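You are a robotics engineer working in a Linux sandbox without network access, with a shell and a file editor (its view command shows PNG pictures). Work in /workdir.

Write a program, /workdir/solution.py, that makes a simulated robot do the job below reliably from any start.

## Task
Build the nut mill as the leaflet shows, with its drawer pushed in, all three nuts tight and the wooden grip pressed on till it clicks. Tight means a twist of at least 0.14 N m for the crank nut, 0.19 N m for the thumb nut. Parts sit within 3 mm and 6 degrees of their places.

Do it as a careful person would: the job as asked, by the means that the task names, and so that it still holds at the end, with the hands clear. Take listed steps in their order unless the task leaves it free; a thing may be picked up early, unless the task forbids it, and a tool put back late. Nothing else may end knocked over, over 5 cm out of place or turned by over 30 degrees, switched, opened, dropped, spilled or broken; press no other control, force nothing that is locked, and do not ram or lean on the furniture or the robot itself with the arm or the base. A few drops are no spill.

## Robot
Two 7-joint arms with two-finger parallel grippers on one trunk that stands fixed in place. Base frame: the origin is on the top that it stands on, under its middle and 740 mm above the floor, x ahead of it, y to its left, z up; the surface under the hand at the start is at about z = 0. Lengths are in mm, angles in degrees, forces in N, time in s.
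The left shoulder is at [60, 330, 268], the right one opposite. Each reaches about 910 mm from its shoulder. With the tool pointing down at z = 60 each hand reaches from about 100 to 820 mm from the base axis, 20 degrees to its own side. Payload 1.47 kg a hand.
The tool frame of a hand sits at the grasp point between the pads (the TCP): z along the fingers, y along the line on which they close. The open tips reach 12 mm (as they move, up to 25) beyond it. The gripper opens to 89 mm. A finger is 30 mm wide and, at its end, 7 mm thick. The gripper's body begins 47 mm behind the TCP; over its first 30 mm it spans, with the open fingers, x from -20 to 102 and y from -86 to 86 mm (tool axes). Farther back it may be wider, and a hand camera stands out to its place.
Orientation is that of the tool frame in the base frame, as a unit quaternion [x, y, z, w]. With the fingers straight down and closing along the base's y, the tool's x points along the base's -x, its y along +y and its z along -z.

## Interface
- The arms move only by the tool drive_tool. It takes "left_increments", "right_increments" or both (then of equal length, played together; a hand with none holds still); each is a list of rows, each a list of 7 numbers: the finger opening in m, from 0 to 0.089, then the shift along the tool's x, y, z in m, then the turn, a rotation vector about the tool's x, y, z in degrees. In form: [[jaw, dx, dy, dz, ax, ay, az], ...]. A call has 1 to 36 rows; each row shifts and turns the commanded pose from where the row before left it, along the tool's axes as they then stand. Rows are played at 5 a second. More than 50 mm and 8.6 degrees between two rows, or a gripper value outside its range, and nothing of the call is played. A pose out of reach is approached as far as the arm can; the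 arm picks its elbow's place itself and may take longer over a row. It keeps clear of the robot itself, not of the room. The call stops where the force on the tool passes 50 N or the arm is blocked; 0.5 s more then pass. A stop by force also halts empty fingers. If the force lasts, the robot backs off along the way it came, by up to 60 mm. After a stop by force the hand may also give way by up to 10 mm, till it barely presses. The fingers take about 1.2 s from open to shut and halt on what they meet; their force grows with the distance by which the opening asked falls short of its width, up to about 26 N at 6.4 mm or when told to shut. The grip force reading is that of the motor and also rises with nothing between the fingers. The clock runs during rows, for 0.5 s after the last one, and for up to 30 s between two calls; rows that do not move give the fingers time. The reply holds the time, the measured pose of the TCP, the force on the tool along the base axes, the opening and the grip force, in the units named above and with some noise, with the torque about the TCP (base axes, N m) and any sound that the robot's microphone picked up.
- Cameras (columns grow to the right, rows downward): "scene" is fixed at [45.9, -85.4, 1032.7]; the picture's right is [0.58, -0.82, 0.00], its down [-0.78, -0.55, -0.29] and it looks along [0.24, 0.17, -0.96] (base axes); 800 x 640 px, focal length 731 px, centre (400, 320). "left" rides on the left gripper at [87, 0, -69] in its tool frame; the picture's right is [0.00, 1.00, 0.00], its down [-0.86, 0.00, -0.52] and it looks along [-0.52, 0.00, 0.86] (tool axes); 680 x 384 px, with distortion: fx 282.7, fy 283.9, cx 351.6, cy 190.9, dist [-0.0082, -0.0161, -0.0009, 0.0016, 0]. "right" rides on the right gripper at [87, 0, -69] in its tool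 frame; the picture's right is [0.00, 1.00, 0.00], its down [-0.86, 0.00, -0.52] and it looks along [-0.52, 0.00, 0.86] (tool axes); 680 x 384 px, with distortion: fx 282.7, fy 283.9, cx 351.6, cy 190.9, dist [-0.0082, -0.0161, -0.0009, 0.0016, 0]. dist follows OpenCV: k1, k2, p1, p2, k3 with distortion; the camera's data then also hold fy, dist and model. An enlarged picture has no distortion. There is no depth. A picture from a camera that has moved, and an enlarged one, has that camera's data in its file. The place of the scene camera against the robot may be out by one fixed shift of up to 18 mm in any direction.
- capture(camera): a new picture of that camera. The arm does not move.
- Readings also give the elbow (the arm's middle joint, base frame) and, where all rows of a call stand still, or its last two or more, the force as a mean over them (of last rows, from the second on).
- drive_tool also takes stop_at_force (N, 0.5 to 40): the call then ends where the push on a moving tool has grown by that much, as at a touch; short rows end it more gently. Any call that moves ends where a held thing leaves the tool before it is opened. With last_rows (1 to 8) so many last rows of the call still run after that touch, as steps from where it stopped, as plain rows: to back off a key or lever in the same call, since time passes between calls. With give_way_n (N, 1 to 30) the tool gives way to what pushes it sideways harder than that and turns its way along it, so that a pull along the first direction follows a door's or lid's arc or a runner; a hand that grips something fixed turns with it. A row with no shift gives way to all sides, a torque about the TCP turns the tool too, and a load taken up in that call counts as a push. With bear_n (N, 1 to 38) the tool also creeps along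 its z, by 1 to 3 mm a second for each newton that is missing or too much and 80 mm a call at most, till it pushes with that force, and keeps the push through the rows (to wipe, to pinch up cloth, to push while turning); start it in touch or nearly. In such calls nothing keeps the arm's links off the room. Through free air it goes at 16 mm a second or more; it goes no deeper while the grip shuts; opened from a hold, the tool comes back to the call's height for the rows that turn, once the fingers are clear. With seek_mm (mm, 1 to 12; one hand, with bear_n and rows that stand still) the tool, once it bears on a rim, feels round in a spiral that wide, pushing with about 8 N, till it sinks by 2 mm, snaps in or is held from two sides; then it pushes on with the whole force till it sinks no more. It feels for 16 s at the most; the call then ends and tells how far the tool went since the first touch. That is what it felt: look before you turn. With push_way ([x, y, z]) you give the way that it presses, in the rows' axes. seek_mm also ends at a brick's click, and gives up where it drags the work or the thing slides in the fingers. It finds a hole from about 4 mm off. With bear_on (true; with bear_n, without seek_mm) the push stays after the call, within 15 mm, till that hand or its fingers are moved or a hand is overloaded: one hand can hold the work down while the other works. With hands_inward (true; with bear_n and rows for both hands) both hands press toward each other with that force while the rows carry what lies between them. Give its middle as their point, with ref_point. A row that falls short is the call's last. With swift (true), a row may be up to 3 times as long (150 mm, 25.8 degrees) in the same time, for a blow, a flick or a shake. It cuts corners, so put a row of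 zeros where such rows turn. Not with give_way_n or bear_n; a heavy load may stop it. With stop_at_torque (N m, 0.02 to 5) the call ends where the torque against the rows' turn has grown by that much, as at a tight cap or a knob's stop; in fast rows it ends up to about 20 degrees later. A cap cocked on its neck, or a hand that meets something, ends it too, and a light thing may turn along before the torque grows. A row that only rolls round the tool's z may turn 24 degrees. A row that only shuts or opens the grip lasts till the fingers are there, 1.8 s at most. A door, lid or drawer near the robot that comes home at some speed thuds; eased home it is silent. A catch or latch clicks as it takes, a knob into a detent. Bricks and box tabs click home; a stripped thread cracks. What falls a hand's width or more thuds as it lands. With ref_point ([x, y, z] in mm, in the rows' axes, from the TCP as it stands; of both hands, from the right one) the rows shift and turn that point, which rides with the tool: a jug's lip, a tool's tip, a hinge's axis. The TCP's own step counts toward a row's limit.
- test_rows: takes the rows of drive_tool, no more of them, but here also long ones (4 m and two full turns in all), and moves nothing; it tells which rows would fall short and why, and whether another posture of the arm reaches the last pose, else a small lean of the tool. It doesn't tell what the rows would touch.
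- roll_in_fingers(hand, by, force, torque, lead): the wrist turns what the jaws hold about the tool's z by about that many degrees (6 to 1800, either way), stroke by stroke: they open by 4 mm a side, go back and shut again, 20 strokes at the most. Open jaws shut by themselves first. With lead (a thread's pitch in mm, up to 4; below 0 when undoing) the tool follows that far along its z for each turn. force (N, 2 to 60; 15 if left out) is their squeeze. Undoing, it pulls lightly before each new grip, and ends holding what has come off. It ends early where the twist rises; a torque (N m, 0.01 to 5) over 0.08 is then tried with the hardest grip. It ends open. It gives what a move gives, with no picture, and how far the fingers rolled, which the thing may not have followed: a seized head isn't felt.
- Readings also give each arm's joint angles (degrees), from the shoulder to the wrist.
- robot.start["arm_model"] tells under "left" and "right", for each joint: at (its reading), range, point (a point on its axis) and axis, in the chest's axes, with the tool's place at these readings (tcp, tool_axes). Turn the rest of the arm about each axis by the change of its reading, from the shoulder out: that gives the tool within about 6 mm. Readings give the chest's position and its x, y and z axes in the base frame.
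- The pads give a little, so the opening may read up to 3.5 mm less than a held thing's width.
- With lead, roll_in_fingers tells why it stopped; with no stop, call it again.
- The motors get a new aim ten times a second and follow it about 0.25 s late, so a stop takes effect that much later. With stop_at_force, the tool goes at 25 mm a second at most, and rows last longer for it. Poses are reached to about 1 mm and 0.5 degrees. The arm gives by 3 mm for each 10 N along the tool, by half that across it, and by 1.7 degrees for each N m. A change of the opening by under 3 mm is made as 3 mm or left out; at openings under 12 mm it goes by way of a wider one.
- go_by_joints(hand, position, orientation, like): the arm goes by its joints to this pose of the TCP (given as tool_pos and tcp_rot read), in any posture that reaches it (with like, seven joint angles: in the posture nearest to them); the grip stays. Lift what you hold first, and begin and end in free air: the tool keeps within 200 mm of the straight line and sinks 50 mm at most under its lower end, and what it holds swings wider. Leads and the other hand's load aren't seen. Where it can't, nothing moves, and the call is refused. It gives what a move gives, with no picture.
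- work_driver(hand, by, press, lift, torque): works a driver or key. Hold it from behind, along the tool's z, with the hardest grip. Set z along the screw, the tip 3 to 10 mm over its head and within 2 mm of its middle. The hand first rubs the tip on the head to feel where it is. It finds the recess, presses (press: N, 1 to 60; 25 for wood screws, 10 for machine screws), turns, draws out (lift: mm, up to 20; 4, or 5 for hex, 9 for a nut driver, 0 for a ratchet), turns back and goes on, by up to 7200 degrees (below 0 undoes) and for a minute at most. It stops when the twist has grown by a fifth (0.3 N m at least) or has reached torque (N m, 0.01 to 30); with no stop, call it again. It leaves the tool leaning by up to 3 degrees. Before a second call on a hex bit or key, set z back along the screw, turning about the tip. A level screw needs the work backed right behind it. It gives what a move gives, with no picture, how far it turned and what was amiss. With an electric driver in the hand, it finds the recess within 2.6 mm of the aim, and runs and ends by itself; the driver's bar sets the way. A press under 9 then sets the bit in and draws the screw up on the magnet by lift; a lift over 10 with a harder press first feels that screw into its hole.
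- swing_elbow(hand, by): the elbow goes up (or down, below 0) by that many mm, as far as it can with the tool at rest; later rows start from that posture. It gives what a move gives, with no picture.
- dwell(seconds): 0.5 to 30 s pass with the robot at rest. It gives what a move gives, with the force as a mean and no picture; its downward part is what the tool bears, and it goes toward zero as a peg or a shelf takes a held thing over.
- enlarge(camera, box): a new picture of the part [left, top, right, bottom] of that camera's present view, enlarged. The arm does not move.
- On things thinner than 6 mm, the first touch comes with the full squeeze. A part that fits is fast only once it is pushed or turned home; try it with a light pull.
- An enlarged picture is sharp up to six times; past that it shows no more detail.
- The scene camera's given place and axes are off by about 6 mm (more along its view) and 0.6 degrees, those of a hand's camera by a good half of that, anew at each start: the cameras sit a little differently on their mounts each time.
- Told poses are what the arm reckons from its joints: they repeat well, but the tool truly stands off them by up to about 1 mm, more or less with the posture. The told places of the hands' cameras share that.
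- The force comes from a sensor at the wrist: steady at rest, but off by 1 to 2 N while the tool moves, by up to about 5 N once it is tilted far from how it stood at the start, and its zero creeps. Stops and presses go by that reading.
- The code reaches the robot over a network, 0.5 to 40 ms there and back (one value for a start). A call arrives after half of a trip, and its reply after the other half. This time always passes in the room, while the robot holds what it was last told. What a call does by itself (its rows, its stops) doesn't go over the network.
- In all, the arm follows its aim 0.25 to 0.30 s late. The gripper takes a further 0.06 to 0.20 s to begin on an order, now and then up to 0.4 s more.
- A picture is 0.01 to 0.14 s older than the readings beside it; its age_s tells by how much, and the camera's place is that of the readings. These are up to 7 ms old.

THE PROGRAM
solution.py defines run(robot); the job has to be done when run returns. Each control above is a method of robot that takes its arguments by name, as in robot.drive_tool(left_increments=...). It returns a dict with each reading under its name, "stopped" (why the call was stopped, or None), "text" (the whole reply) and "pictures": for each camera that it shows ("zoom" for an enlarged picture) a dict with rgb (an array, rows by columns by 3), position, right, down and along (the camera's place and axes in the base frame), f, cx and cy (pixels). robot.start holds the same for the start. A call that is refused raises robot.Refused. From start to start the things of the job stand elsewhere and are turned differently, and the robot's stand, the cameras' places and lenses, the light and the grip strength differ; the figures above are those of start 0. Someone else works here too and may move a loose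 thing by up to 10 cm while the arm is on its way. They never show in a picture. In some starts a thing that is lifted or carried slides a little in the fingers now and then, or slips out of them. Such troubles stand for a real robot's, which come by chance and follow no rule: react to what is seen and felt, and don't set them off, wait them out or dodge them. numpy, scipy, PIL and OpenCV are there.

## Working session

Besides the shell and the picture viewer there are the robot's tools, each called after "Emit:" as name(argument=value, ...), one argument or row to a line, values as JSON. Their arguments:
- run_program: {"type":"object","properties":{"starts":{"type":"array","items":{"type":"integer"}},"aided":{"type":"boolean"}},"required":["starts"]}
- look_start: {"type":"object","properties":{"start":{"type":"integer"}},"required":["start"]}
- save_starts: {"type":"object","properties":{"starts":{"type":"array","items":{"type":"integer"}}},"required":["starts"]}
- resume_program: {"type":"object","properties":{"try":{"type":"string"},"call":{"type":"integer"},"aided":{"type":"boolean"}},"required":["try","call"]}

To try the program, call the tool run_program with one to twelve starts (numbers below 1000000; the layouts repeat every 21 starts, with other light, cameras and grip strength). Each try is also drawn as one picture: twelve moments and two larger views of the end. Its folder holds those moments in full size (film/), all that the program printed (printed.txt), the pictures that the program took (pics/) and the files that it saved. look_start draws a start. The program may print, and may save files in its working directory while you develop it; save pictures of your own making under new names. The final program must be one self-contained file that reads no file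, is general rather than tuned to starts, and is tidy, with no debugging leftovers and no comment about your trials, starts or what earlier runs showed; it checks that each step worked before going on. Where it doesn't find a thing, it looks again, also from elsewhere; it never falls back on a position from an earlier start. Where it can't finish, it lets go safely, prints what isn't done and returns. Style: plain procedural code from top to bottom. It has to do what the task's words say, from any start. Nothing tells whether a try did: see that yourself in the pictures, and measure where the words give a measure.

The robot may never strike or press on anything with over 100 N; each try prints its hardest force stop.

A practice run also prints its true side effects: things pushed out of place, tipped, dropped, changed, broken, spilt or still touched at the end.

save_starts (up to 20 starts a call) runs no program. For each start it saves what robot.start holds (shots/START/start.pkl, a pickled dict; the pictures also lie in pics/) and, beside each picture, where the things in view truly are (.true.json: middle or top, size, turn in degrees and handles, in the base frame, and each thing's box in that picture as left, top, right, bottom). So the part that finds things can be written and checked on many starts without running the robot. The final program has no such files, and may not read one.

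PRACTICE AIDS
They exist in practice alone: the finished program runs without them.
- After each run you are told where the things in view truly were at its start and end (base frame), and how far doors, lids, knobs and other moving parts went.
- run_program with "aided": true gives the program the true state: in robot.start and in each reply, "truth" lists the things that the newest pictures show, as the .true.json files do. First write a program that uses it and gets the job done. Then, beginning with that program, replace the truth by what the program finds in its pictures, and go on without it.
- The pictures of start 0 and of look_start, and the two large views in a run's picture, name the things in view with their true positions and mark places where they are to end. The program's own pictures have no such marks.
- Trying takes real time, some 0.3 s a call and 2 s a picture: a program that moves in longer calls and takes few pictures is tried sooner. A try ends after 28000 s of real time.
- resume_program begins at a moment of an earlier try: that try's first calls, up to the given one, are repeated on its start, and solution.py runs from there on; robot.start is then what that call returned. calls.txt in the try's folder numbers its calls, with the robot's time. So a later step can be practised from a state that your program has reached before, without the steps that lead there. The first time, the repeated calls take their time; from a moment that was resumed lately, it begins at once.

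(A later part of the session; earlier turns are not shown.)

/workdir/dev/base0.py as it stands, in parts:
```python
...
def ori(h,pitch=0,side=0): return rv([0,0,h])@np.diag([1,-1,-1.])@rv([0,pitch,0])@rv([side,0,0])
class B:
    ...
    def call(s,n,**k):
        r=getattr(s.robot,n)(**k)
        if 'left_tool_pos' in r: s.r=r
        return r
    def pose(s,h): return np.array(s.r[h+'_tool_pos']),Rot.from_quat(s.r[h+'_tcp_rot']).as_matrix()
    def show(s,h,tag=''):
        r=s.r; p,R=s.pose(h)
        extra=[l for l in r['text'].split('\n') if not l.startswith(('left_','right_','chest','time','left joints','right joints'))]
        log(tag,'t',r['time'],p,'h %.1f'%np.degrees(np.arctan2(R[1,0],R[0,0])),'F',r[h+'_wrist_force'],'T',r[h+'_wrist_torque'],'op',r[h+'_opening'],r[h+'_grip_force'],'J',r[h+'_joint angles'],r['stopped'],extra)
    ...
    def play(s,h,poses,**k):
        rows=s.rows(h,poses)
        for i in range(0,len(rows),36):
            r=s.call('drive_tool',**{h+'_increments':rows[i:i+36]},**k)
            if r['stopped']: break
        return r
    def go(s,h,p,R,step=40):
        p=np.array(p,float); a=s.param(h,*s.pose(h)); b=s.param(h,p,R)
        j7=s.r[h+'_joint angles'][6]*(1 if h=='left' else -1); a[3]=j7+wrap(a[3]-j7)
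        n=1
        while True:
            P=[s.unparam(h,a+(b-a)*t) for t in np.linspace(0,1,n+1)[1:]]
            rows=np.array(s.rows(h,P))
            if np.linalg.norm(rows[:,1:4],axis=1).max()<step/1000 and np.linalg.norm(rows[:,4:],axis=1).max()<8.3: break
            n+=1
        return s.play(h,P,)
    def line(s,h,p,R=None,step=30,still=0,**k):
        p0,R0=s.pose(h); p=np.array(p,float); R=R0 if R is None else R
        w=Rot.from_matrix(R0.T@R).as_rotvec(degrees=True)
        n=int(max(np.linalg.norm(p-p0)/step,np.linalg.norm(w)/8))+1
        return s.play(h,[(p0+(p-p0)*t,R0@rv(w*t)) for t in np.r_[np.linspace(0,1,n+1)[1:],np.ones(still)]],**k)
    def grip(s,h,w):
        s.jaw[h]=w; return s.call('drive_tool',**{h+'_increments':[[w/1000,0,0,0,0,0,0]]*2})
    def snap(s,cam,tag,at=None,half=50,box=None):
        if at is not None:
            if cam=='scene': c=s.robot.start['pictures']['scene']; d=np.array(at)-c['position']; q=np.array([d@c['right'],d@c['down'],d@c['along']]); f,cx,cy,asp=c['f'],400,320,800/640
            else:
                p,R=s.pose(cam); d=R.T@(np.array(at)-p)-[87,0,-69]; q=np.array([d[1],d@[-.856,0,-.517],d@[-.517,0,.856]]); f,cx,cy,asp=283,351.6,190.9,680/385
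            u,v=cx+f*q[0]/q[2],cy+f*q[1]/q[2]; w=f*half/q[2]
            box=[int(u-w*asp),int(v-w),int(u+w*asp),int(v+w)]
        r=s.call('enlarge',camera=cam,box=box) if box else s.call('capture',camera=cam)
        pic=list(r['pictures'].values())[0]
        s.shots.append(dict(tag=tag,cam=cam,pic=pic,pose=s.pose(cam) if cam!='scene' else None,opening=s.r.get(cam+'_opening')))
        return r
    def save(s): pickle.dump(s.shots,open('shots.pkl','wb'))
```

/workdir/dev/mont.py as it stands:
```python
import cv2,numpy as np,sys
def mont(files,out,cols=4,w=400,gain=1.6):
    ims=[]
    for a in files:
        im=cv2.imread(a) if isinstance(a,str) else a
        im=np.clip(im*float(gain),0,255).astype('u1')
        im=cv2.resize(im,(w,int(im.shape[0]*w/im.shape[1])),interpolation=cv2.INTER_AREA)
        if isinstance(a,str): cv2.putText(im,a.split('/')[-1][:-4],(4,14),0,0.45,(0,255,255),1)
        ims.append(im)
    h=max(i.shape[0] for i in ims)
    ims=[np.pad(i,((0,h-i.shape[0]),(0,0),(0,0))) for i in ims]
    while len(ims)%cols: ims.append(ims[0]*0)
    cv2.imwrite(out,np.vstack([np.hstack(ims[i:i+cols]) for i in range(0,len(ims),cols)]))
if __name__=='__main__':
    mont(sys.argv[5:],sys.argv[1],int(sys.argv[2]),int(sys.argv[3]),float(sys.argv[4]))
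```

```bash
cd /workdir; python3 - <<'E'
s=open('dev/base0.py').read()
s=s.replace("""            box=[int(u-w*asp),int(v-w),int(u+w*asp),int(v+w)]
""","""            W,H=(800,640) if cam=='scene' else (680,384); w=min(w,H/2); u=np.clip(u,w*asp,W-w*asp); v=np.clip(v,w,H-w)
            box=[max(0,int(u-w*asp)),max(0,int(v-w)),min(W,int(u+w*asp)),min(H,int(v+w))]
""").replace("        return s.play(h,P,)","        return s.play(h,P+[P[-1]]*3)")
open('dev/base0.py','w').write(s)
E
cat > solution.py <<'E'
import sys; sys.path.insert(0,'/workdir/dev')
from base0 import *
def run(robot):
    b=B(robot); L='left'
    T={t['name']:t for t in robot.start['truth']}
    c=np.array(T['mill body']['centre']); c[2]=66
    p,R=b.pose(L); b.line(L,[p[0],p[1],330])
    p,R=b.pose('right'); b.go('right',[300,-380,330],ori(-120))
    AZ=lambda c:np.degrees(np.arctan2(c[1]-330,c[0]-60))
    az=AZ(c)
    for z,rolls in ((260,(150,100,50,0,-50,-100,-150)),(190,(-150,-100,100,150))):
        for ro in rolls:
            if z<200 and ro==100: b.line(L,[c[0],c[1],280]); b.go(L,[c[0],c[1],280],ori(az+ro))
            b.go(L,[c[0],c[1],z+30*(abs(ro)<60)],ori(az+ro))
            b.snap(L,'full'); b.snap(L,'mill',c,100); b.snap(L,'seat',c,35)
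            if z<200:
                for s in (1,-1): b.snap(L,'post',c+s*58*np.array([np.cos(np.radians(-82)),np.sin(np.radians(-82)),0])+[0,0,72],18)
    b.line(L,[c[0],c[1],300])
    # slot
    for h in (150,-150):
        b.go(L,[300,225,300],ori(AZ([300,225])+h)); b.go(L,[330,228,150],ori(AZ([300,225])+h,-15)); b.snap(L,'full'); b.snap(L,'slot',[390,236,30],60); b.go(L,[300,225,300],ori(AZ([300,225])+h))
    for n in ('meal drawer','brass hopper','burr ring','long spacer','thumb nut','knurled collar','crank nut','wooden grip','nylon bush','crank arm','bridge bar','cone shaft'):
        c=np.array(T[n]['centre']); half=max(T[n]['size'])*.62+4
        rolls=(-100,0,100) if n!='meal drawer' else (-60,0,60)
        for ro in rolls:
            z=T[n]['foot_top_z'][1]+(50 if n=='cone shaft' else 170 if n=='bridge bar' else 90)
            if n=='cone shaft' and ro==0: z=280
            q=c.copy()
            if n=='meal drawer': q[:2]+=[30,50]
            b.go(L,[q[0],q[1],max(z,260)],ori(AZ(q)+ro)); b.go(L,[q[0],q[1],z],ori(AZ(q)+ro)); b.show(L,n)
            b.snap(L,n,c,half)
            if n=='cone shaft': b.snap(L,'shaft tip',c+[0,0,52],16); b.snap(L,'shaft foot',c-[0,0,42],25)
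            b.line(L,[q[0],q[1],max(z,260)])
    b.save()
    b.go(L,[300,-60,260],ori(AZ([300,-60])+90))
    for w in (89,70,50,30,20,10,0):
        b.grip(L,w); b.show(L,'jaw'); b.snap(L,'fingers',box=[130,190,570,384])
    b.go(L,[330,660,260],ori(AZ([330,660])-90))
    b.go(L,[215,660,60],ori(AZ([215,660])-90))
    for w in (89,70,50,30,20,10,0):
        b.grip(L,w); b.line(L,[215,660,0],step=2,stop_at_force=3); b.show(L,'touch'); b.call('dwell',seconds=0.5); b.show(L,'  rest'); b.line(L,[215,660,40])
    b.save()
E
```

```text
(no output)
```

Emit:
run_program(
  starts=[10],
  aided=true,
)

```text
start 10: the program ran to its end; ended at 408 s after 264 calls; force stops 2, the hardest at 50 N; side effects: none; picture: runs/007_start10/film.png
truly, at the start (base frame, mm): mill body middle [451.0, 245.0, 73.0], turned -82.0 degrees; meal drawer middle [136.0, 474.0, 19.0], turned 9.0 degrees; burr ring middle [453.0, 432.0, 12.0], turned 79.0 degrees; cone shaft middle [428.0, 26.0, 73.0], turned -102.0 degrees; brass hopper middle [326.0, 568.0, 26.0], turned 12.0 degrees; bridge bar middle [384.0, 36.0, 23.0], turned -102.0 degrees; nylon bush middle [166.0, 93.0, 5.0], turned 10.0 degrees; knurled collar middle [261.0, 258.0, 8.0], turned 97.0 degrees; crank arm middle [216.0, 25.0, 16.0], turned 142.0 degrees; long spacer middle [345.0, 222.0, 30.0], turned 20.0 degrees; long spacer middle [314.0, 343.0, 30.0], turned -157.0 degrees; wooden grip middle [224.0, 115.0, 12.0], turned 100.0 degrees; crank nut middle [270.0, 165.0, 9.0], turned 154.0 degrees; thumb nut middle [145.0, 174.0, 9.0], turned 145.0 degrees; thumb nut middle [238.0, 358.0, 9.0], turned 164.0 degrees; parts board middle [387.0, 35.0, 9.0], turned -102.0 degrees
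truly, at the end (base frame, mm): mill body middle [451.0, 245.0, 73.0], turned -82.0 degrees; meal drawer middle [136.0, 474.0, 19.0], turned 9.0 degrees; burr ring middle [453.0, 432.0, 12.0], turned 79.0 degrees; cone shaft middle [428.0, 26.0, 73.0], turned -102.0 degrees; brass hopper middle [326.0, 568.0, 26.0], turned 12.0 degrees; bridge bar middle [384.0, 36.0, 23.0], turned -102.0 degrees; nylon bush middle [166.0, 93.0, 5.0], turned 10.0 degrees; knurled collar middle [261.0, 258.0, 8.0], turned 97.0 degrees; crank arm middle [216.0, 25.0, 16.0], turned 142.0 degrees; long spacer middle [345.0, 222.0, 30.0], turned 20.0 degrees; long spacer middle [314.0, 343.0, 30.0], turned -157.0 degrees; wooden grip middle [224.0, 115.0, 12.0], turned 100.0 degrees; crank nut middle [270.0, 165.0, 9.0], turned 154.0 degrees; thumb nut middle [145.0, 174.0, 9.0], turned 145.0 degrees; thumb nut middle [238.0, 358.0, 9.0], turned 164.0 degrees; kulfi mould middle [321.0, -330.0, 43.0], turned 90.0 degrees
```

```bash
cd /workdir; cat runs/007*/log.txt | cut -c1-220; python3 - <<'E'
import pickle,sys; sys.path.insert(0,'dev')
from mont import mont
S=pickle.load(open('runs/007_start10/shots.pkl','rb'))
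print([(i,s['tag']) for i,s in enumerate(S)])
g=lambda I:[S[i]['pic']['rgb'][:,:,::-1] for i in I]
mont(g([0,1,2,9,10,11,21,22,23,24,25,32,41,42,44]),'dev/m.png',3,600,1.6)
E
```

```text
meal drawer t 73.1 [166.5 523.8 128.2] h 1.3 F [0.2, 0.5, 0.4] T [-0.08, 0.02, 0.01] op 89.0 0.1 J [-6.0, -76.0, -55.2, 167.3, -53.5, 83.4, -15.2] None []
meal drawer t 79.4 [166.  523.7 128.2] h 61.4 F [0.5, 0.2, 0.3] T [-0.03, 0.07, 0.01] op 89.0 0.1 J [-21.6, -60.3, -43.0, 169.4, -39.6, 68.4, 32.0] None []
meal drawer t 85.8 [166.4 523.9 129.1] h 121.7 F [0.0, 0.2, 0.4] T [-0.03, -0.01, 0.01] op 89.0 0.0 J [-38.7, -51.4, -25.6, 171.1, -23.2, 59.6, 78.6] None []
brass hopper t 94.7 [325.6 568.  142. ] h -58.2 F [0.4, 0.1, 0.2] T [-0.01, 0.05, 0.01] op 89.0 0.0 J [33.9, -46.5, -70.4, 143.6, -48.3, 65.7, -62.2] None []
brass hopper t 101.7 [325.2 568.9 143.2] h 41.4 F [0.0, 0.0, 0.4] T [0.01, -0.01, 0.01] op 89.0 0.0 J [11.7, -24.2, -52.8, 146.5, -24.9, 51.3, 19.0] None []
brass hopper t 108.6 [325.7 567.8 142.4] h 141.9 F [0.2, 0.3, 0.3] T [-0.05, 0.01, 0.01] op 89.0 0.1 J [-12.9, -16.7, -28.7, 147.2, -10.8, 48.0, 108.6] None []
burr ring t 118.8 [452.6 431.6 114.2] h -85.5 F [0.2, 0.4, 0.5] T [-0.06, 0.01, 0.01] op 89.0 0.1 J [56.6, -6.1, -71.1, 139.7, -8.5, 42.7, -93.6] None []
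burr ring t 126.1 [451.5 431.8 114.1] h 14.5 F [0.0, 0.4, 0.5] T [-0.06, 0.0, 0.02] op 89.0 0.0 J [28.1, -2.8, -42.6, 139.8, -2.9, 42.6, 2.1] None []
burr ring t 133.4 [452.5 431.8 114.3] h 114.6 F [-0.1, 0.5, 0.5] T [-0.06, -0.02, 0.01] op 89.0 0.1 J [14.5, -2.4, -29.1, 139.8, -1.5, 42.3, 101.2] None []
long spacer t 143.2 [313.3 342.5 150.6] h -97.2 F [0.4, 0.6, 0.4] T [-0.09, 0.05, 0.01] op 89.0 0.0 J [51.5, -61.8, -51.3, 160.7, -45.3, 74.7, -61.3] None []
long spacer t 150.2 [314.  342.6 150. ] h 2.7 F [0.3, 0.5, 0.3] T [-0.07, 0.03, 0.02] op 89.0 0.0 J [25.1, -44.9, -28.6, 163.6, -23.0, 59.4, 18.8] None []
long spacer t 157.1 [313.4 342.5 150.5] h 102.9 F [0.2, 0.6, 0.6] T [-0.09, 0.03, 0.01] op 89.0 0.1 J [0.1, -40.3, -3.1, 164.4, -2.3, 55.9, 101.9] None []
thumb nut t 166.5 [236.9 357.6 108.7] h -90.8 F [0.2, 0.7, 0.6] T [-0.1, 0.02, 0.01] op 89.0 0.2 J [39.9, -89.9, -56.1, 175.5, -56.1, 92.5, -54.6] None []
thumb nut t 174.0 [237.6 358.3 108.1] h 8.7 F [0.3, 0.5, 0.4] T [-0.07, 0.03, 0.01] op 89.0 0.1 J [12.4, -66.4, -29.3, 179.5, -29.3, 66.8, 20.9] None []
thumb nut t 181.6 [238.  356.9 107.8] h 108.7 F [0.2, 0.4, 0.5] T [-0.06, 0.02, 0.01] op 89.0 0.1 J [-11.9, -61.8, 4.2, 180.8, 4.6, 61.1, 96.5] None []
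knurled collar t 192.2 [260.7 258.3 104.9] h -120.0 F [0.2, 0.8, 0.7] T [-0.12, 0.02, 0.02] op 89.0 0.1 J [61.4, -63.0, -50.1, 172.3, -47.2, 68.0, -65.0] None []
knurled collar t 199.7 [261.4 258.7 105.7] h -19.7 F [0.1, 0.7, 0.3] T [-0.1, 0.01, 0.01] op 89.0 0.0 J [34.1, -48.3, -18.7, 175.1, -17.6, 53.1, 12.5] None []
knurled collar t 207.2 [261.1 258.1 105.1] h 80.0 F [0.1, 0.5, 0.7] T [-0.06, 0.01, 0.01] op 89.0 0.0 J [9.8, -47.4, 12.9, 175.5, 12.0, 51.9, 91.2] None []
crank nut t 217.6 [270.3 165.4 107.4] h -138.2 F [0.0, 0.6, 0.4] T [-0.09, -0.01, 0.02] op 89.0 0.2 J [73.9, -37.6, -40.4, 165.0, -30.9, 49.5, -77.1] None []
crank nut t 225.2 [269.5 165.6 109.2] h -38.2 F [0.3, 0.6, 0.5] T [-0.08, 0.04, 0.02] op 89.0 0.1 J [47.9, -31.1, -11.0, 166.2, -8.4, 44.8, 6.3] None []
crank nut t 232.7 [269.6 165.  107.6] h 61.8 F [0.1, 0.7, 0.4] T [-0.11, 0.01, 0.01] op 89.0 0.0 J [23.7, -31.2, 16.4, 166.1, 12.2, 44.8, 90.8] None []
wooden grip t 242.9 [222.7 116.4 120.3] h -152.9 F [0.3, 0.6, 0.7] T [-0.09, 0.04, 0.02] op 89.0 0.0 J [81.0, -35.7, -30.9, 163.8, -22.7, 50.5, -82.8] None []
wooden grip t 250.3 [224.9 115.4 120. ] h -52.8 F [0.2, 0.3, 0.7] T [-0.04, 0.02, 0.01] op 89.0 0.2 J [56.7, -31.5, -4.7, 164.7, -3.2, 46.6, 2.1] None []
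wooden grip t 257.6 [224.  115.5 120.9] h 47.3 F [0.5, 0.8, 0.4] T [-0.13, 0.08, 0.01] op 89.0 0.1 J [32.2, -33.7, 22.5, 164.3, 16.3, 48.6, 87.6] None []
nylon bush t 267.6 [166.1  93.7 100.9] h -166.1 F [0.3, 0.8, 0.8] T [-0.12, 0.04, 0.02] op 89.0 0.0 J [89.1, -33.7, -27.0, 167.4, -20.8, 45.6, -84.9] None []
nylon bush t 275.3 [165.9  93.8 100.2] h -65.9 F [0.4, 0.4, 0.8] T [-0.06, 0.05, 0.02] op 89.0 0.1 J [64.5, -31.2, 1.7, 168.4, 1.4, 42.8, -1.1] None []
nylon bush t 282.8 [166.3  93.4 100.5] h 34.1 F [0.3, 0.5, 0.7] T [-0.07, 0.04, 0.01] op 89.0 0.1 J [39.5, -34.7, 30.7, 167.4, 23.8, 45.9, 82.5] None []
crank arm t 292.6 [216.3  24.8 121.4] h -163.0 F [0.2, 0.5, 1.2] T [-0.07, 0.03, 0.01] op 89.0 0.0 J [79.2, -15.6, -16.7, 151.7, -6.3, 43.3, -95.3] None []
crank arm t 300.0 [215.8  25.2 122.8] h -62.7 F [0.3, 0.4, 0.6] T [-0.06, 0.04, 0.01] op 89.0 0.1 J [61.8, -15.1, 1.1, 151.6, 0.3, 43.5, 0.0] None []
crank arm t 307.3 [216.   25.6 121.9] h 37.4 F [0.3, 0.6, 0.9] T [-0.08, 0.05, 0.01] op 89.0 0.0 J [42.4, -15.9, 20.8, 151.4, 8.1, 43.9, 94.0] None []
bridge bar t 316.1 [384.2  35.2 197.6] h -142.7 F [0.3, 0.3, 0.7] T [-0.04, 0.04, 0.02] op 89.0 0.0 J [53.3, -4.1, -10.9, 126.7, -0.6, 57.3, -100.0] None []
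bridge bar t 322.6 [383.7  35.5 198. ] h -42.1 F [0.4, 0.4, 0.8] T [-0.06, 0.06, 0.02] op 89.0 0.1 J [50.9, -4.2, -8.4, 126.8, -0.8, 57.2, 1.0] None []
bridge bar t 329.2 [383.5  35.9 198.3] h 57.9 F [0.2, 0.5, 0.8] T [-0.06, 0.03, 0.02] op 89.0 0.1 J [42.2, -4.1, 0.1, 126.7, 0.0, 57.6, 100.2] None []
cone shaft t 338.0 [427.1  26.6 184.4] h -139.9 F [0.4, 0.3, 0.7] T [-0.04, 0.05, 0.01] op 89.0 0.0 J [41.5, 3.9, -1.8, 119.8, -0.2, 56.3, -100.2] None []
cone shaft t 344.4 [428.   25.8 279.6] h -39.5 F [0.0, 0.4, 0.5] T [-0.05, 0.0, 0.01] op 89.0 0.1 J [39.3, -0.2, 0.1, 108.6, 0.4, 71.4, -0.3] None []
cone shaft t 350.6 [428.3  26.1 185.7] h 60.4 F [0.3, 0.4, 0.9] T [-0.06, 0.03, 0.01] op 89.0 0.0 J [37.6, 3.9, 2.0, 119.6, -0.2, 56.4, 100.1] None []
jaw t 354.9 [300.1 -61.3 260.4] h 31.8 F [-0.1, 0.0, 0.7] T [0.01, -0.02, 0.01] op 89.0 0.1 J [45.9, -3.2, 12.2, 115.1, 0.7, 68.1, 89.6] None []
jaw t 356.3 [300.1 -61.3 260.4] h 31.8 F [0.0, 0.3, 0.8] T [-0.04, 0.0, 0.01] op 70.1 0.0 J [45.9, -3.2, 12.2, 115.1, 0.7, 68.0, 89.6] None []
jaw t 357.7 [300.1 -61.3 260.3] h 31.8 F [0.1, 0.1, 0.8] T [-0.01, 0.02, 0.0] op 49.9 0.1 J [45.9, -3.2, 12.2, 115.1, 0.7, 68.0, 89.6] None []
jaw t 359.1 [300.1 -61.3 260.3] h 31.8 F [0.1, 0.4, 1.0] T [-0.05, 0.01, 0.01] op 30.1 0.1 J [45.9, -3.2, 12.2, 115.1, 0.7, 68.0, 89.6] None []
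jaw t 360.3 [300.1 -61.3 260.2] h 31.8 F [0.0, 0.0, 1.1] T [0.0, -0.01, 0.01] op 19.8 0.0 J [45.9, -3.2, 12.2, 115.1, 0.7, 68.0, 89.6] None []
jaw t 361.7 [300.1 -61.3 260.2] h 31.8 F [0.1, 0.2, 0.8] T [-0.03, 0.02, 0.01] op 9.9 0.0 J [45.9, -3.2, 12.2, 115.1, 0.7, 68.0, 89.6] None []
jaw t 363.1 [300.1 -61.3 260.1] h 31.8 F [0.0, 0.2, 0.7] T [-0.02, 0.0, 0.01] op 0.0 22.6 J [45.9, -3.2, 12.2, 115.1, 0.7, 68.0, 89.6] None []
touch t 375.1 [209.6 640.3  42.3] h -26.0 F [-0.7, -2.8, -0.3] T [0.06, 0.0, -0.02] op 88.3 0.1 J [12.5, -4.3, -78.2, 154.5, -11.0, 26.8, -81.8] stopped in row 2 (left hand): the force on the tool changed by as much as w
  rest t 376.1 [209.6 640.3  41.8] h -26.3 F [-0.4, -5.7, 2.0] T [0.44, -0.08, -0.14] op 88.3 0.0 J [13.1, -4.0, -78.8, 154.6, -10.1, 26.5, -83.0] None ['stops so far: 1, the hardest at 50 N']
touch t 380.6 [211.7 646.4  27.5] h -26.8 F [0.3, -0.7, 0.8] T [0.04, 0.04, -0.01] op 70.1 0.0 J [7.0, 8.6, -67.7, 153.4, 17.9, 24.0, -103.6] stopped in row 8 (left hand): the force on the tool changed by as much as was 
  rest t 381.6 [211.8 646.4  27.5] h -26.8 F [0.1, 0.0, 0.6] T [-0.02, 0.01, -0.01] op 70.1 0.1 J [7.0, 8.6, -67.7, 153.4, 17.9, 24.0, -103.6] None ['stops so far: 2, the hardest at 50 N']
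touch t 384.6 [216.3 655.3  36.1] h -28.0 F [0.2, -0.5, 0.8] T [0.03, 0.01, 0.02] op 49.6 0.0 J [10.9, 6.1, -72.3, 153.9, 12.3, 21.7, -100.5] stopped in row 2 (left hand): the force on the tool changed by as much as was 
  rest t 385.6 [215.7 654.6  36.8] h -27.8 F [0.1, 0.7, 0.8] T [-0.11, 0.01, 0.01] op 49.6 0.1 J [10.5, 6.2, -72.1, 153.4, 12.5, 23.0, -100.7] None ['stops so far: 2, the hardest at 50 N']
touch t 390.2 [214.8 660.5  25.8] h -27.8 F [0.0, -0.2, 1.8] T [-0.08, 0.04, -0.01] op 30.4 0.0 J [0.8, 11.1, -61.2, 151.7, 23.0, 22.6, -108.8] stopped in row 10 (left hand): the force on the tool changed by as much as w
  rest t 391.2 [214.8 660.5  25.8] h -27.8 F [0.2, -0.2, 1.3] T [-0.07, 0.03, 0.0] op 30.4 0.5 J [0.9, 11.1, -61.3, 151.7, 23.0, 22.5, -108.8] None ['stops so far: 2, the hardest at 50 N']
touch t 395.6 [214.7 660.2  25.9] h -27.8 F [0.3, 0.1, 1.5] T [-0.09, -0.02, 0.01] op 20.5 0.1 J [0.8, 10.8, -61.3, 151.8, 22.5, 22.5, -108.4] stopped in row 9 (left hand): the force on the tool changed by as much as was
  rest t 396.6 [214.6 660.2  25.9] h -27.8 F [0.6, 0.5, 1.3] T [-0.1, 0.03, 0.02] op 20.5 0.0 J [0.8, 10.8, -61.3, 151.9, 22.5, 22.4, -108.4] None ['stops so far: 2, the hardest at 50 N']
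touch t 400.9 [215.3 660.2  25.8] h -27.7 F [0.5, 0.1, 1.5] T [-0.06, 0.03, 0.01] op 10.2 0.0 J [0.4, 10.8, -60.8, 151.8, 22.5, 22.4, -108.4] stopped in row 9 (left hand): the force on the tool changed by as much as was 
  rest t 401.9 [215.1 660.2  25.7] h -27.7 F [0.2, 0.4, 1.0] T [-0.07, 0.0, 0.01] op 10.2 0.0 J [0.4, 10.8, -60.8, 151.9, 22.5, 22.4, -108.3] None ['stops so far: 2, the hardest at 50 N']
touch t 406.6 [214.6 660.3  24.8] h -27.7 F [0.0, 0.2, 1.8] T [-0.08, 0.0, 0.0] op 0.0 21.1 J [-0.3, 11.0, -60.1, 151.8, 22.8, 22.2, -108.5] stopped in row 10 (left hand): the force on the tool changed by as much as was 
  rest t 407.6 [214.6 660.3  24.8] h -27.7 F [0.1, 0.4, 1.4] T [-0.04, 0.03, 0.01] op 0.0 20.5 J [-0.2, 11.0, -60.1, 151.9, 22.8, 22.2, -108.5] None ['stops so far: 2, the hardest at 50 N']
[(0, 'full'), (1, 'mill'), (2, 'seat'), (3, 'full'), (4, 'mill'), (5, 'seat'), (6, 'full'), (7, 'mill'), (8, 'seat'), (9, 'full'), (10, 'mill'), (11, 'seat'), (12, 'full'), (13, 'mill'), (14, 'seat'), (15, 'full'), (16, 'mill'), (17, 'seat'), (18, 'full'), (19, 'mill'), (20, 'seat'), (21, 'full'), (22, 'mill'), (23, 'seat'), (24, 'post'), (25, 'post'), (26, 'full'), (27, 'mill'), (28, 'seat'), (29, 'post'), (30, 'post'), (31, 'full'), (32, 'mill'), (33, 'seat'), (34, 'post'), (35, 'post'), (36, 'full'), (37, 'mill'), (38, 'seat'), (39, 'post'), (40, 'post'), (41, 'full'), (42, 'slot'), (43, 'full'), (44, 'slot'), (45, 'meal drawer'), (46, 'meal drawer'), (47, 'meal drawer'), (48, 'brass hopper'), (49, 'brass hopper'), (50, 'brass hopper'), (51, 'burr ring'), (52, 'burr ring'), (53, 'burr ring'), (54, 'long spacer'), (55, 'long spacer'), (56, 'long spacer'), (57, 'thumb nut'), (58, 'thumb nut'), (59, 'thumb nut'), (60, 'knurled collar'), (61, 'knurled collar'), (62, 'knurled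 collar'), (63, 'crank nut'), (64, 'crank nut'), (65, 'crank nut'), (66, 'wooden grip'), (67, 'wooden grip'), (68, 'wooden grip'), (69, 'nylon bush'), (70, 'nylon bush'), (71, 'nylon bush'), (72, 'crank arm'), (73, 'crank arm'), (74, 'crank arm'), (75, 'bridge bar'), (76, 'bridge bar'), (77, 'bridge bar'), (78, 'cone shaft'), (79, 'shaft tip'), (80, 'shaft foot'), (81, 'cone shaft'), (82, 'shaft tip'), (83, 'shaft foot'), (84, 'cone shaft'), (85, 'shaft tip'), (86, 'shaft foot'), (87, 'fingers'), (88, 'fingers'), (89, 'fingers'), (90, 'fingers'), (91, 'fingers'), (92, 'fingers'), (93, 'fingers')]
```

View /workdir/dev/m.png

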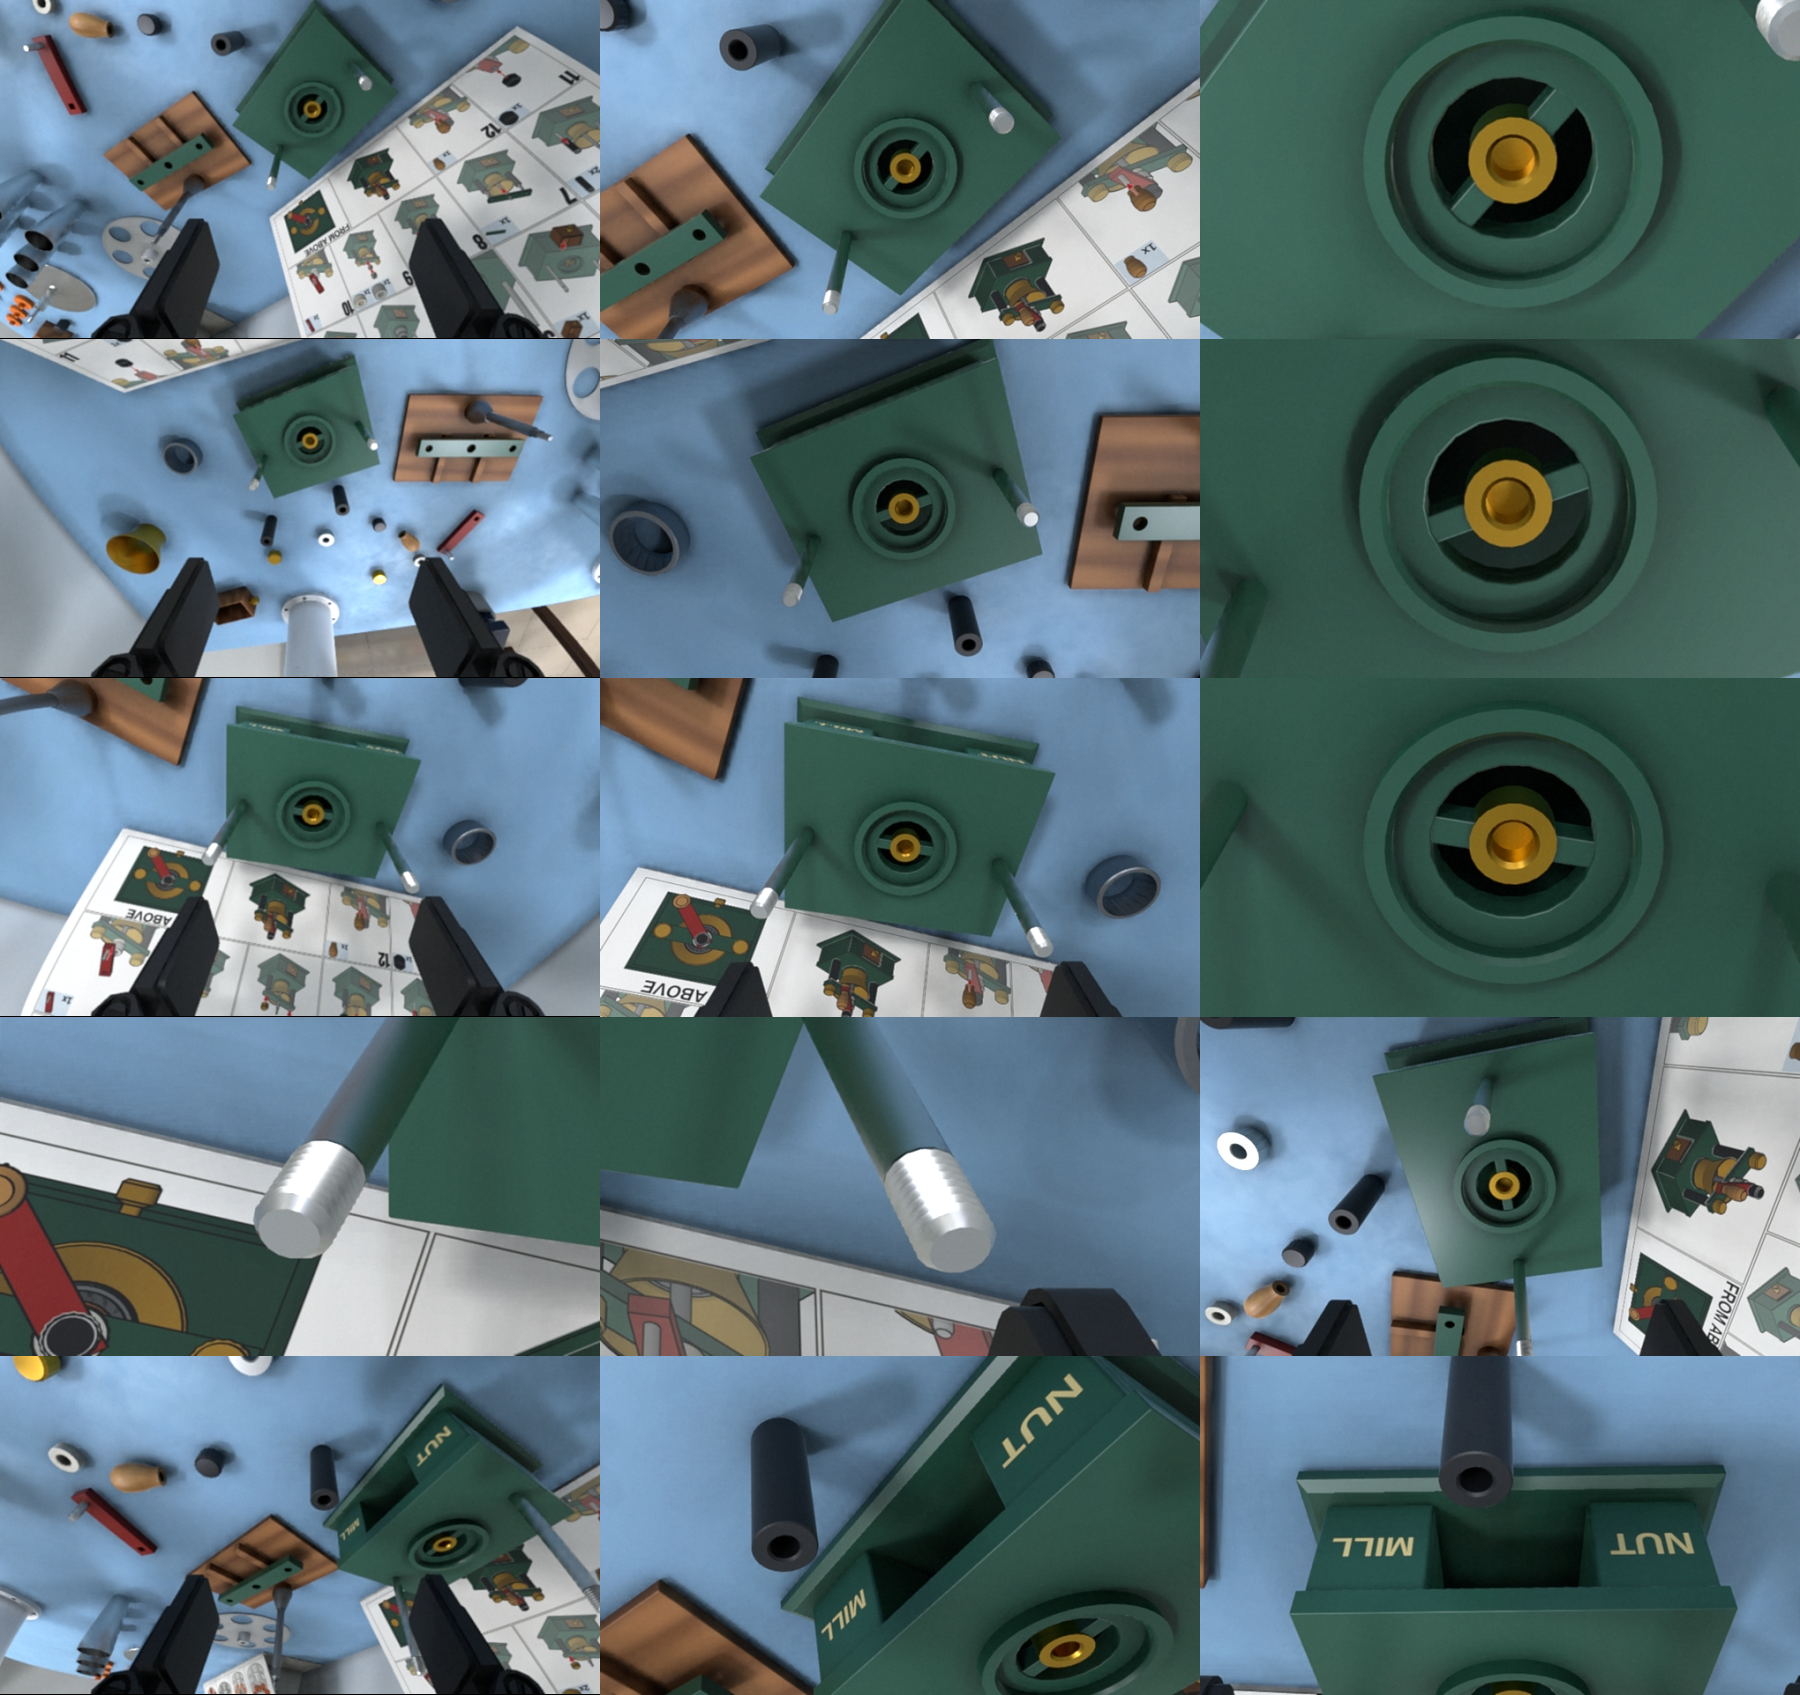

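```bash
cd /workdir; python3 - <<'E'
import pickle,sys; sys.path.insert(0,'dev')
from mont import mont
S=pickle.load(open('runs/007_start10/shots.pkl','rb'))
g=lambda I:[S[i]['pic']['rgb'][:,:,::-1] for i in I]
mont(g([45,46,47,48,51,52,54,57,58,60,61,63,66,67,68,69,72,73,75,76,78,79,80,82,87,89,90,93]),'dev/m.png',4,470,1.6)
E
```

```text
(no output)
```

View /workdir/dev/m.png

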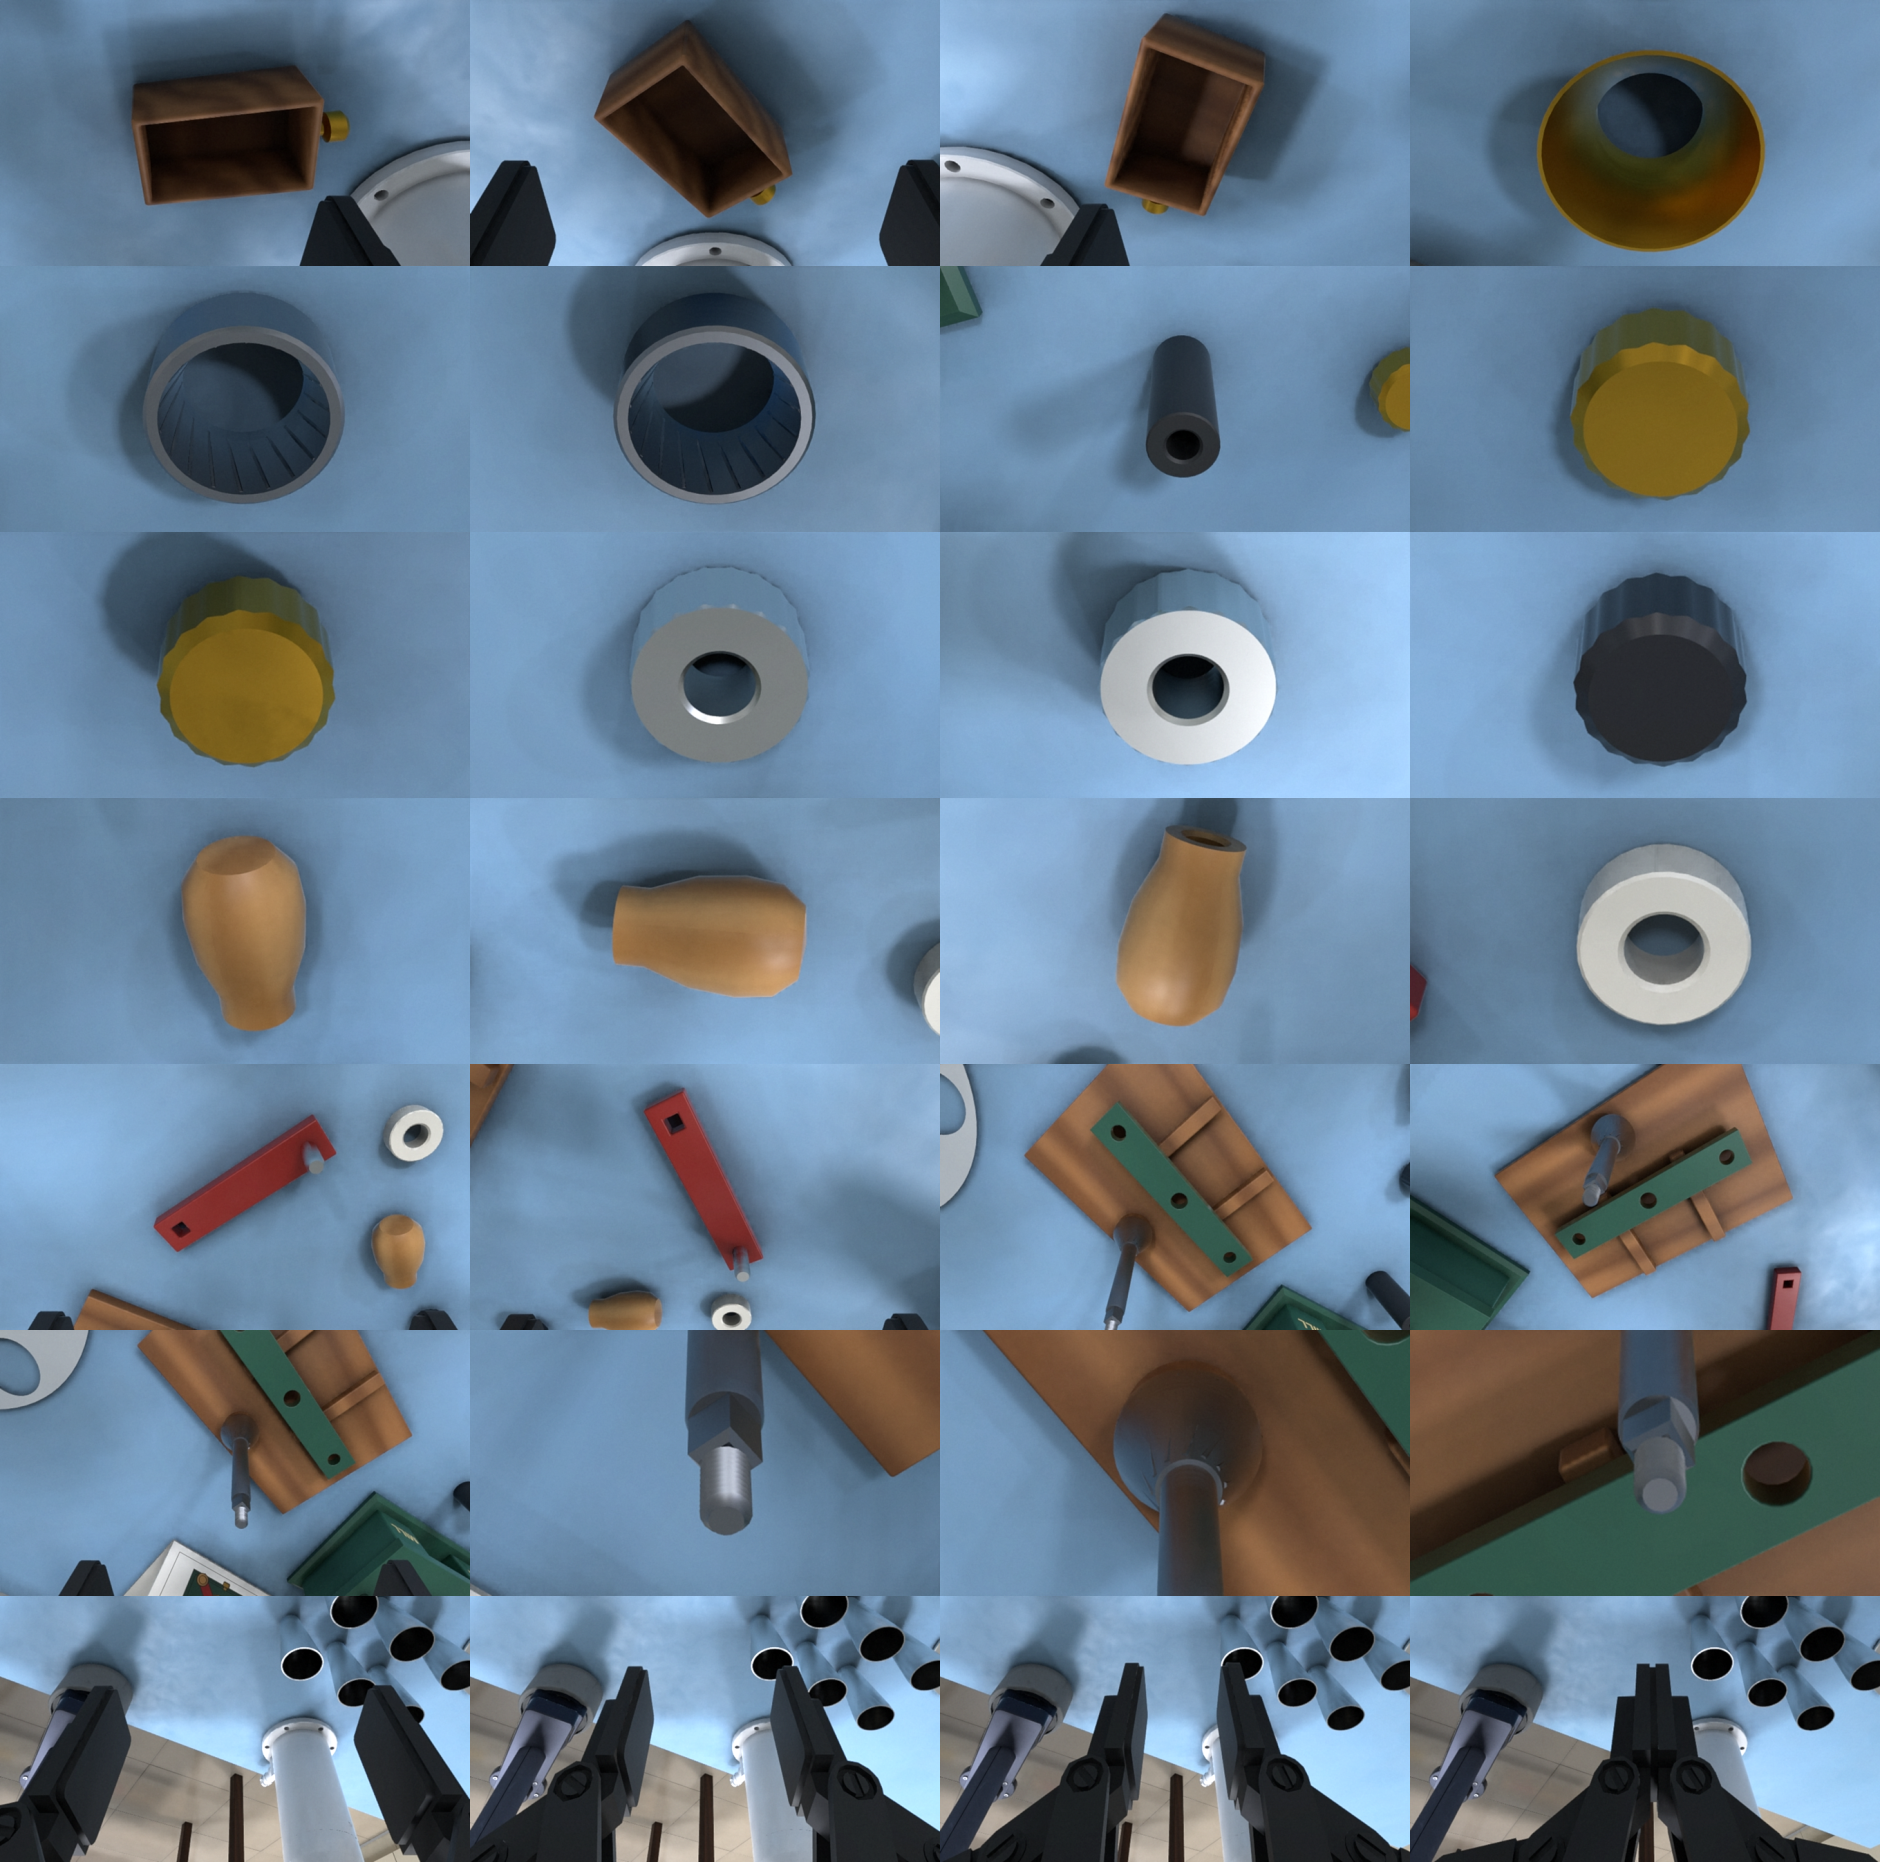

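```bash
cd /workdir; cat > dev/ba.py <<'E'
import pickle,numpy as np,cv2,itertools
from scipy.optimize import least_squares
from scipy.spatial.transform import Rotation as Rot
np.set_printoptions(precision=3,suppress=True,linewidth=200)
S=pickle.load(open('runs/007_start10/shots.pkl','rb'))
def CR(p): 
    R=np.array([p['right'],p['down'],p['along']]).T; u,s,v=np.linalg.svd(R); return np.array(p['position']),u@v
M=[]
for s in S:
    c,R=CR(s['pic']); p,T=s['pose']; M.append(np.r_[T.T@(c-p),(T.T@R).ravel()])
M=np.array(M); print('mount',M.mean(0).round(4).tolist(),M.std(0))
I=[i for i,s in enumerate(S) if s['tag'] in('full','mill','bridge bar','cone shaft')]
sift=cv2.SIFT_create(contrastThreshold=0.01); F={}
for i in I:
    p=S[i]['pic']; g=cv2.cvtColor(p['rgb'],cv2.COLOR_RGB2GRAY); g=cv2.resize(g,None,fx=2,fy=2,interpolation=cv2.INTER_CUBIC)
    k,d=sift.detectAndCompute(g,None); uv=(np.array([a.pt for a in k])-0.25+0.5)/2   # pixel-corner coords
    K=np.array([[p['f'],0,p['cx']],[0,p.get('fy',p['f']),p['cy']],[0,0,1]])
    n=cv2.undistortPoints(uv[:,None],K,np.array(p.get('dist',[0,0,0,0,0.])))[:,0]
    F[i]=(np.c_[n,np.ones(len(n))],d)
A=[];
for i,j in itertools.combinations(I,2):
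    if np.linalg.norm(S[i]['pic']['position']-S[j]['pic']['position'])<40: continue
    m=[a for a,b in cv2.BFMatcher().knnMatch(F[i][1],F[j][1],k=2) if a.distance<0.65*b.distance]
    for a in m: A.append((i,j,F[i][0][a.queryIdx],F[j][0][a.trainIdx]))
ii=np.array([a[0] for a in A]); jj=np.array([a[1] for a in A]); ni=np.array([a[2] for a in A]); nj=np.array([a[3] for a in A])
C=np.array([CR(s['pic'])[0] for s in S]); R=np.array([CR(s['pic'])[1] for s in S])
def res(x):
    D=Rot.from_rotvec(x[3:6],degrees=True).as_matrix(); c=C+R@x[:3]; r=R@D
    a=np.einsum('nij,nj->ni',r[ii],ni*[1+x[6],1+x[6],1]); b=np.einsum('nij,nj->ni',r[jj],nj*[1+x[6],1+x[6],1])
    n=np.cross(a,b); n/=np.linalg.norm(n,axis=1)[:,None]; return ((c[jj]-c[ii])*n).sum(1)
x=np.zeros(7); k=np.abs(res(x))<15; print(len(A),k.sum())
for sc in (3,1,.4): x=least_squares(lambda x:np.r_[res(x)[k],x[6]*1e4],x,loss='cauchy',f_scale=sc).x; print(x,np.median(np.abs(res(x)[k])))
y=least_squares(lambda x:res(x)[k],x,loss='cauchy',f_scale=.4).x; print('free f',y,np.median(np.abs(res(y)[k])))
np.save('dev/cal10.npy',x)
E
python3 dev/ba.py
```

```text
mount [86.7134, -0.0507, -68.2394, -0.0003, -0.8558, -0.5173, 1.0, -0.0003, -0.0002, 0.0, -0.5173, 0.8558] [0.598 0.718 0.187 0.001 0.001 0.001 0.    0.001 0.001 0.001 0.001 0.001]
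26461 18811
[-2.102 -1.897  4.762 -0.075  0.127 -0.022  0.   ] 0.23889140092188654
[-2.153 -2.024  4.848 -0.084  0.144 -0.045 -0.   ] 0.23756120771515654
[-2.189 -2.153  5.015 -0.087  0.156 -0.065 -0.   ] 0.23755316101647161
free f [-2.19  -2.156  4.996 -0.087  0.156 -0.065 -0.   ] 0.23766673637032554
```

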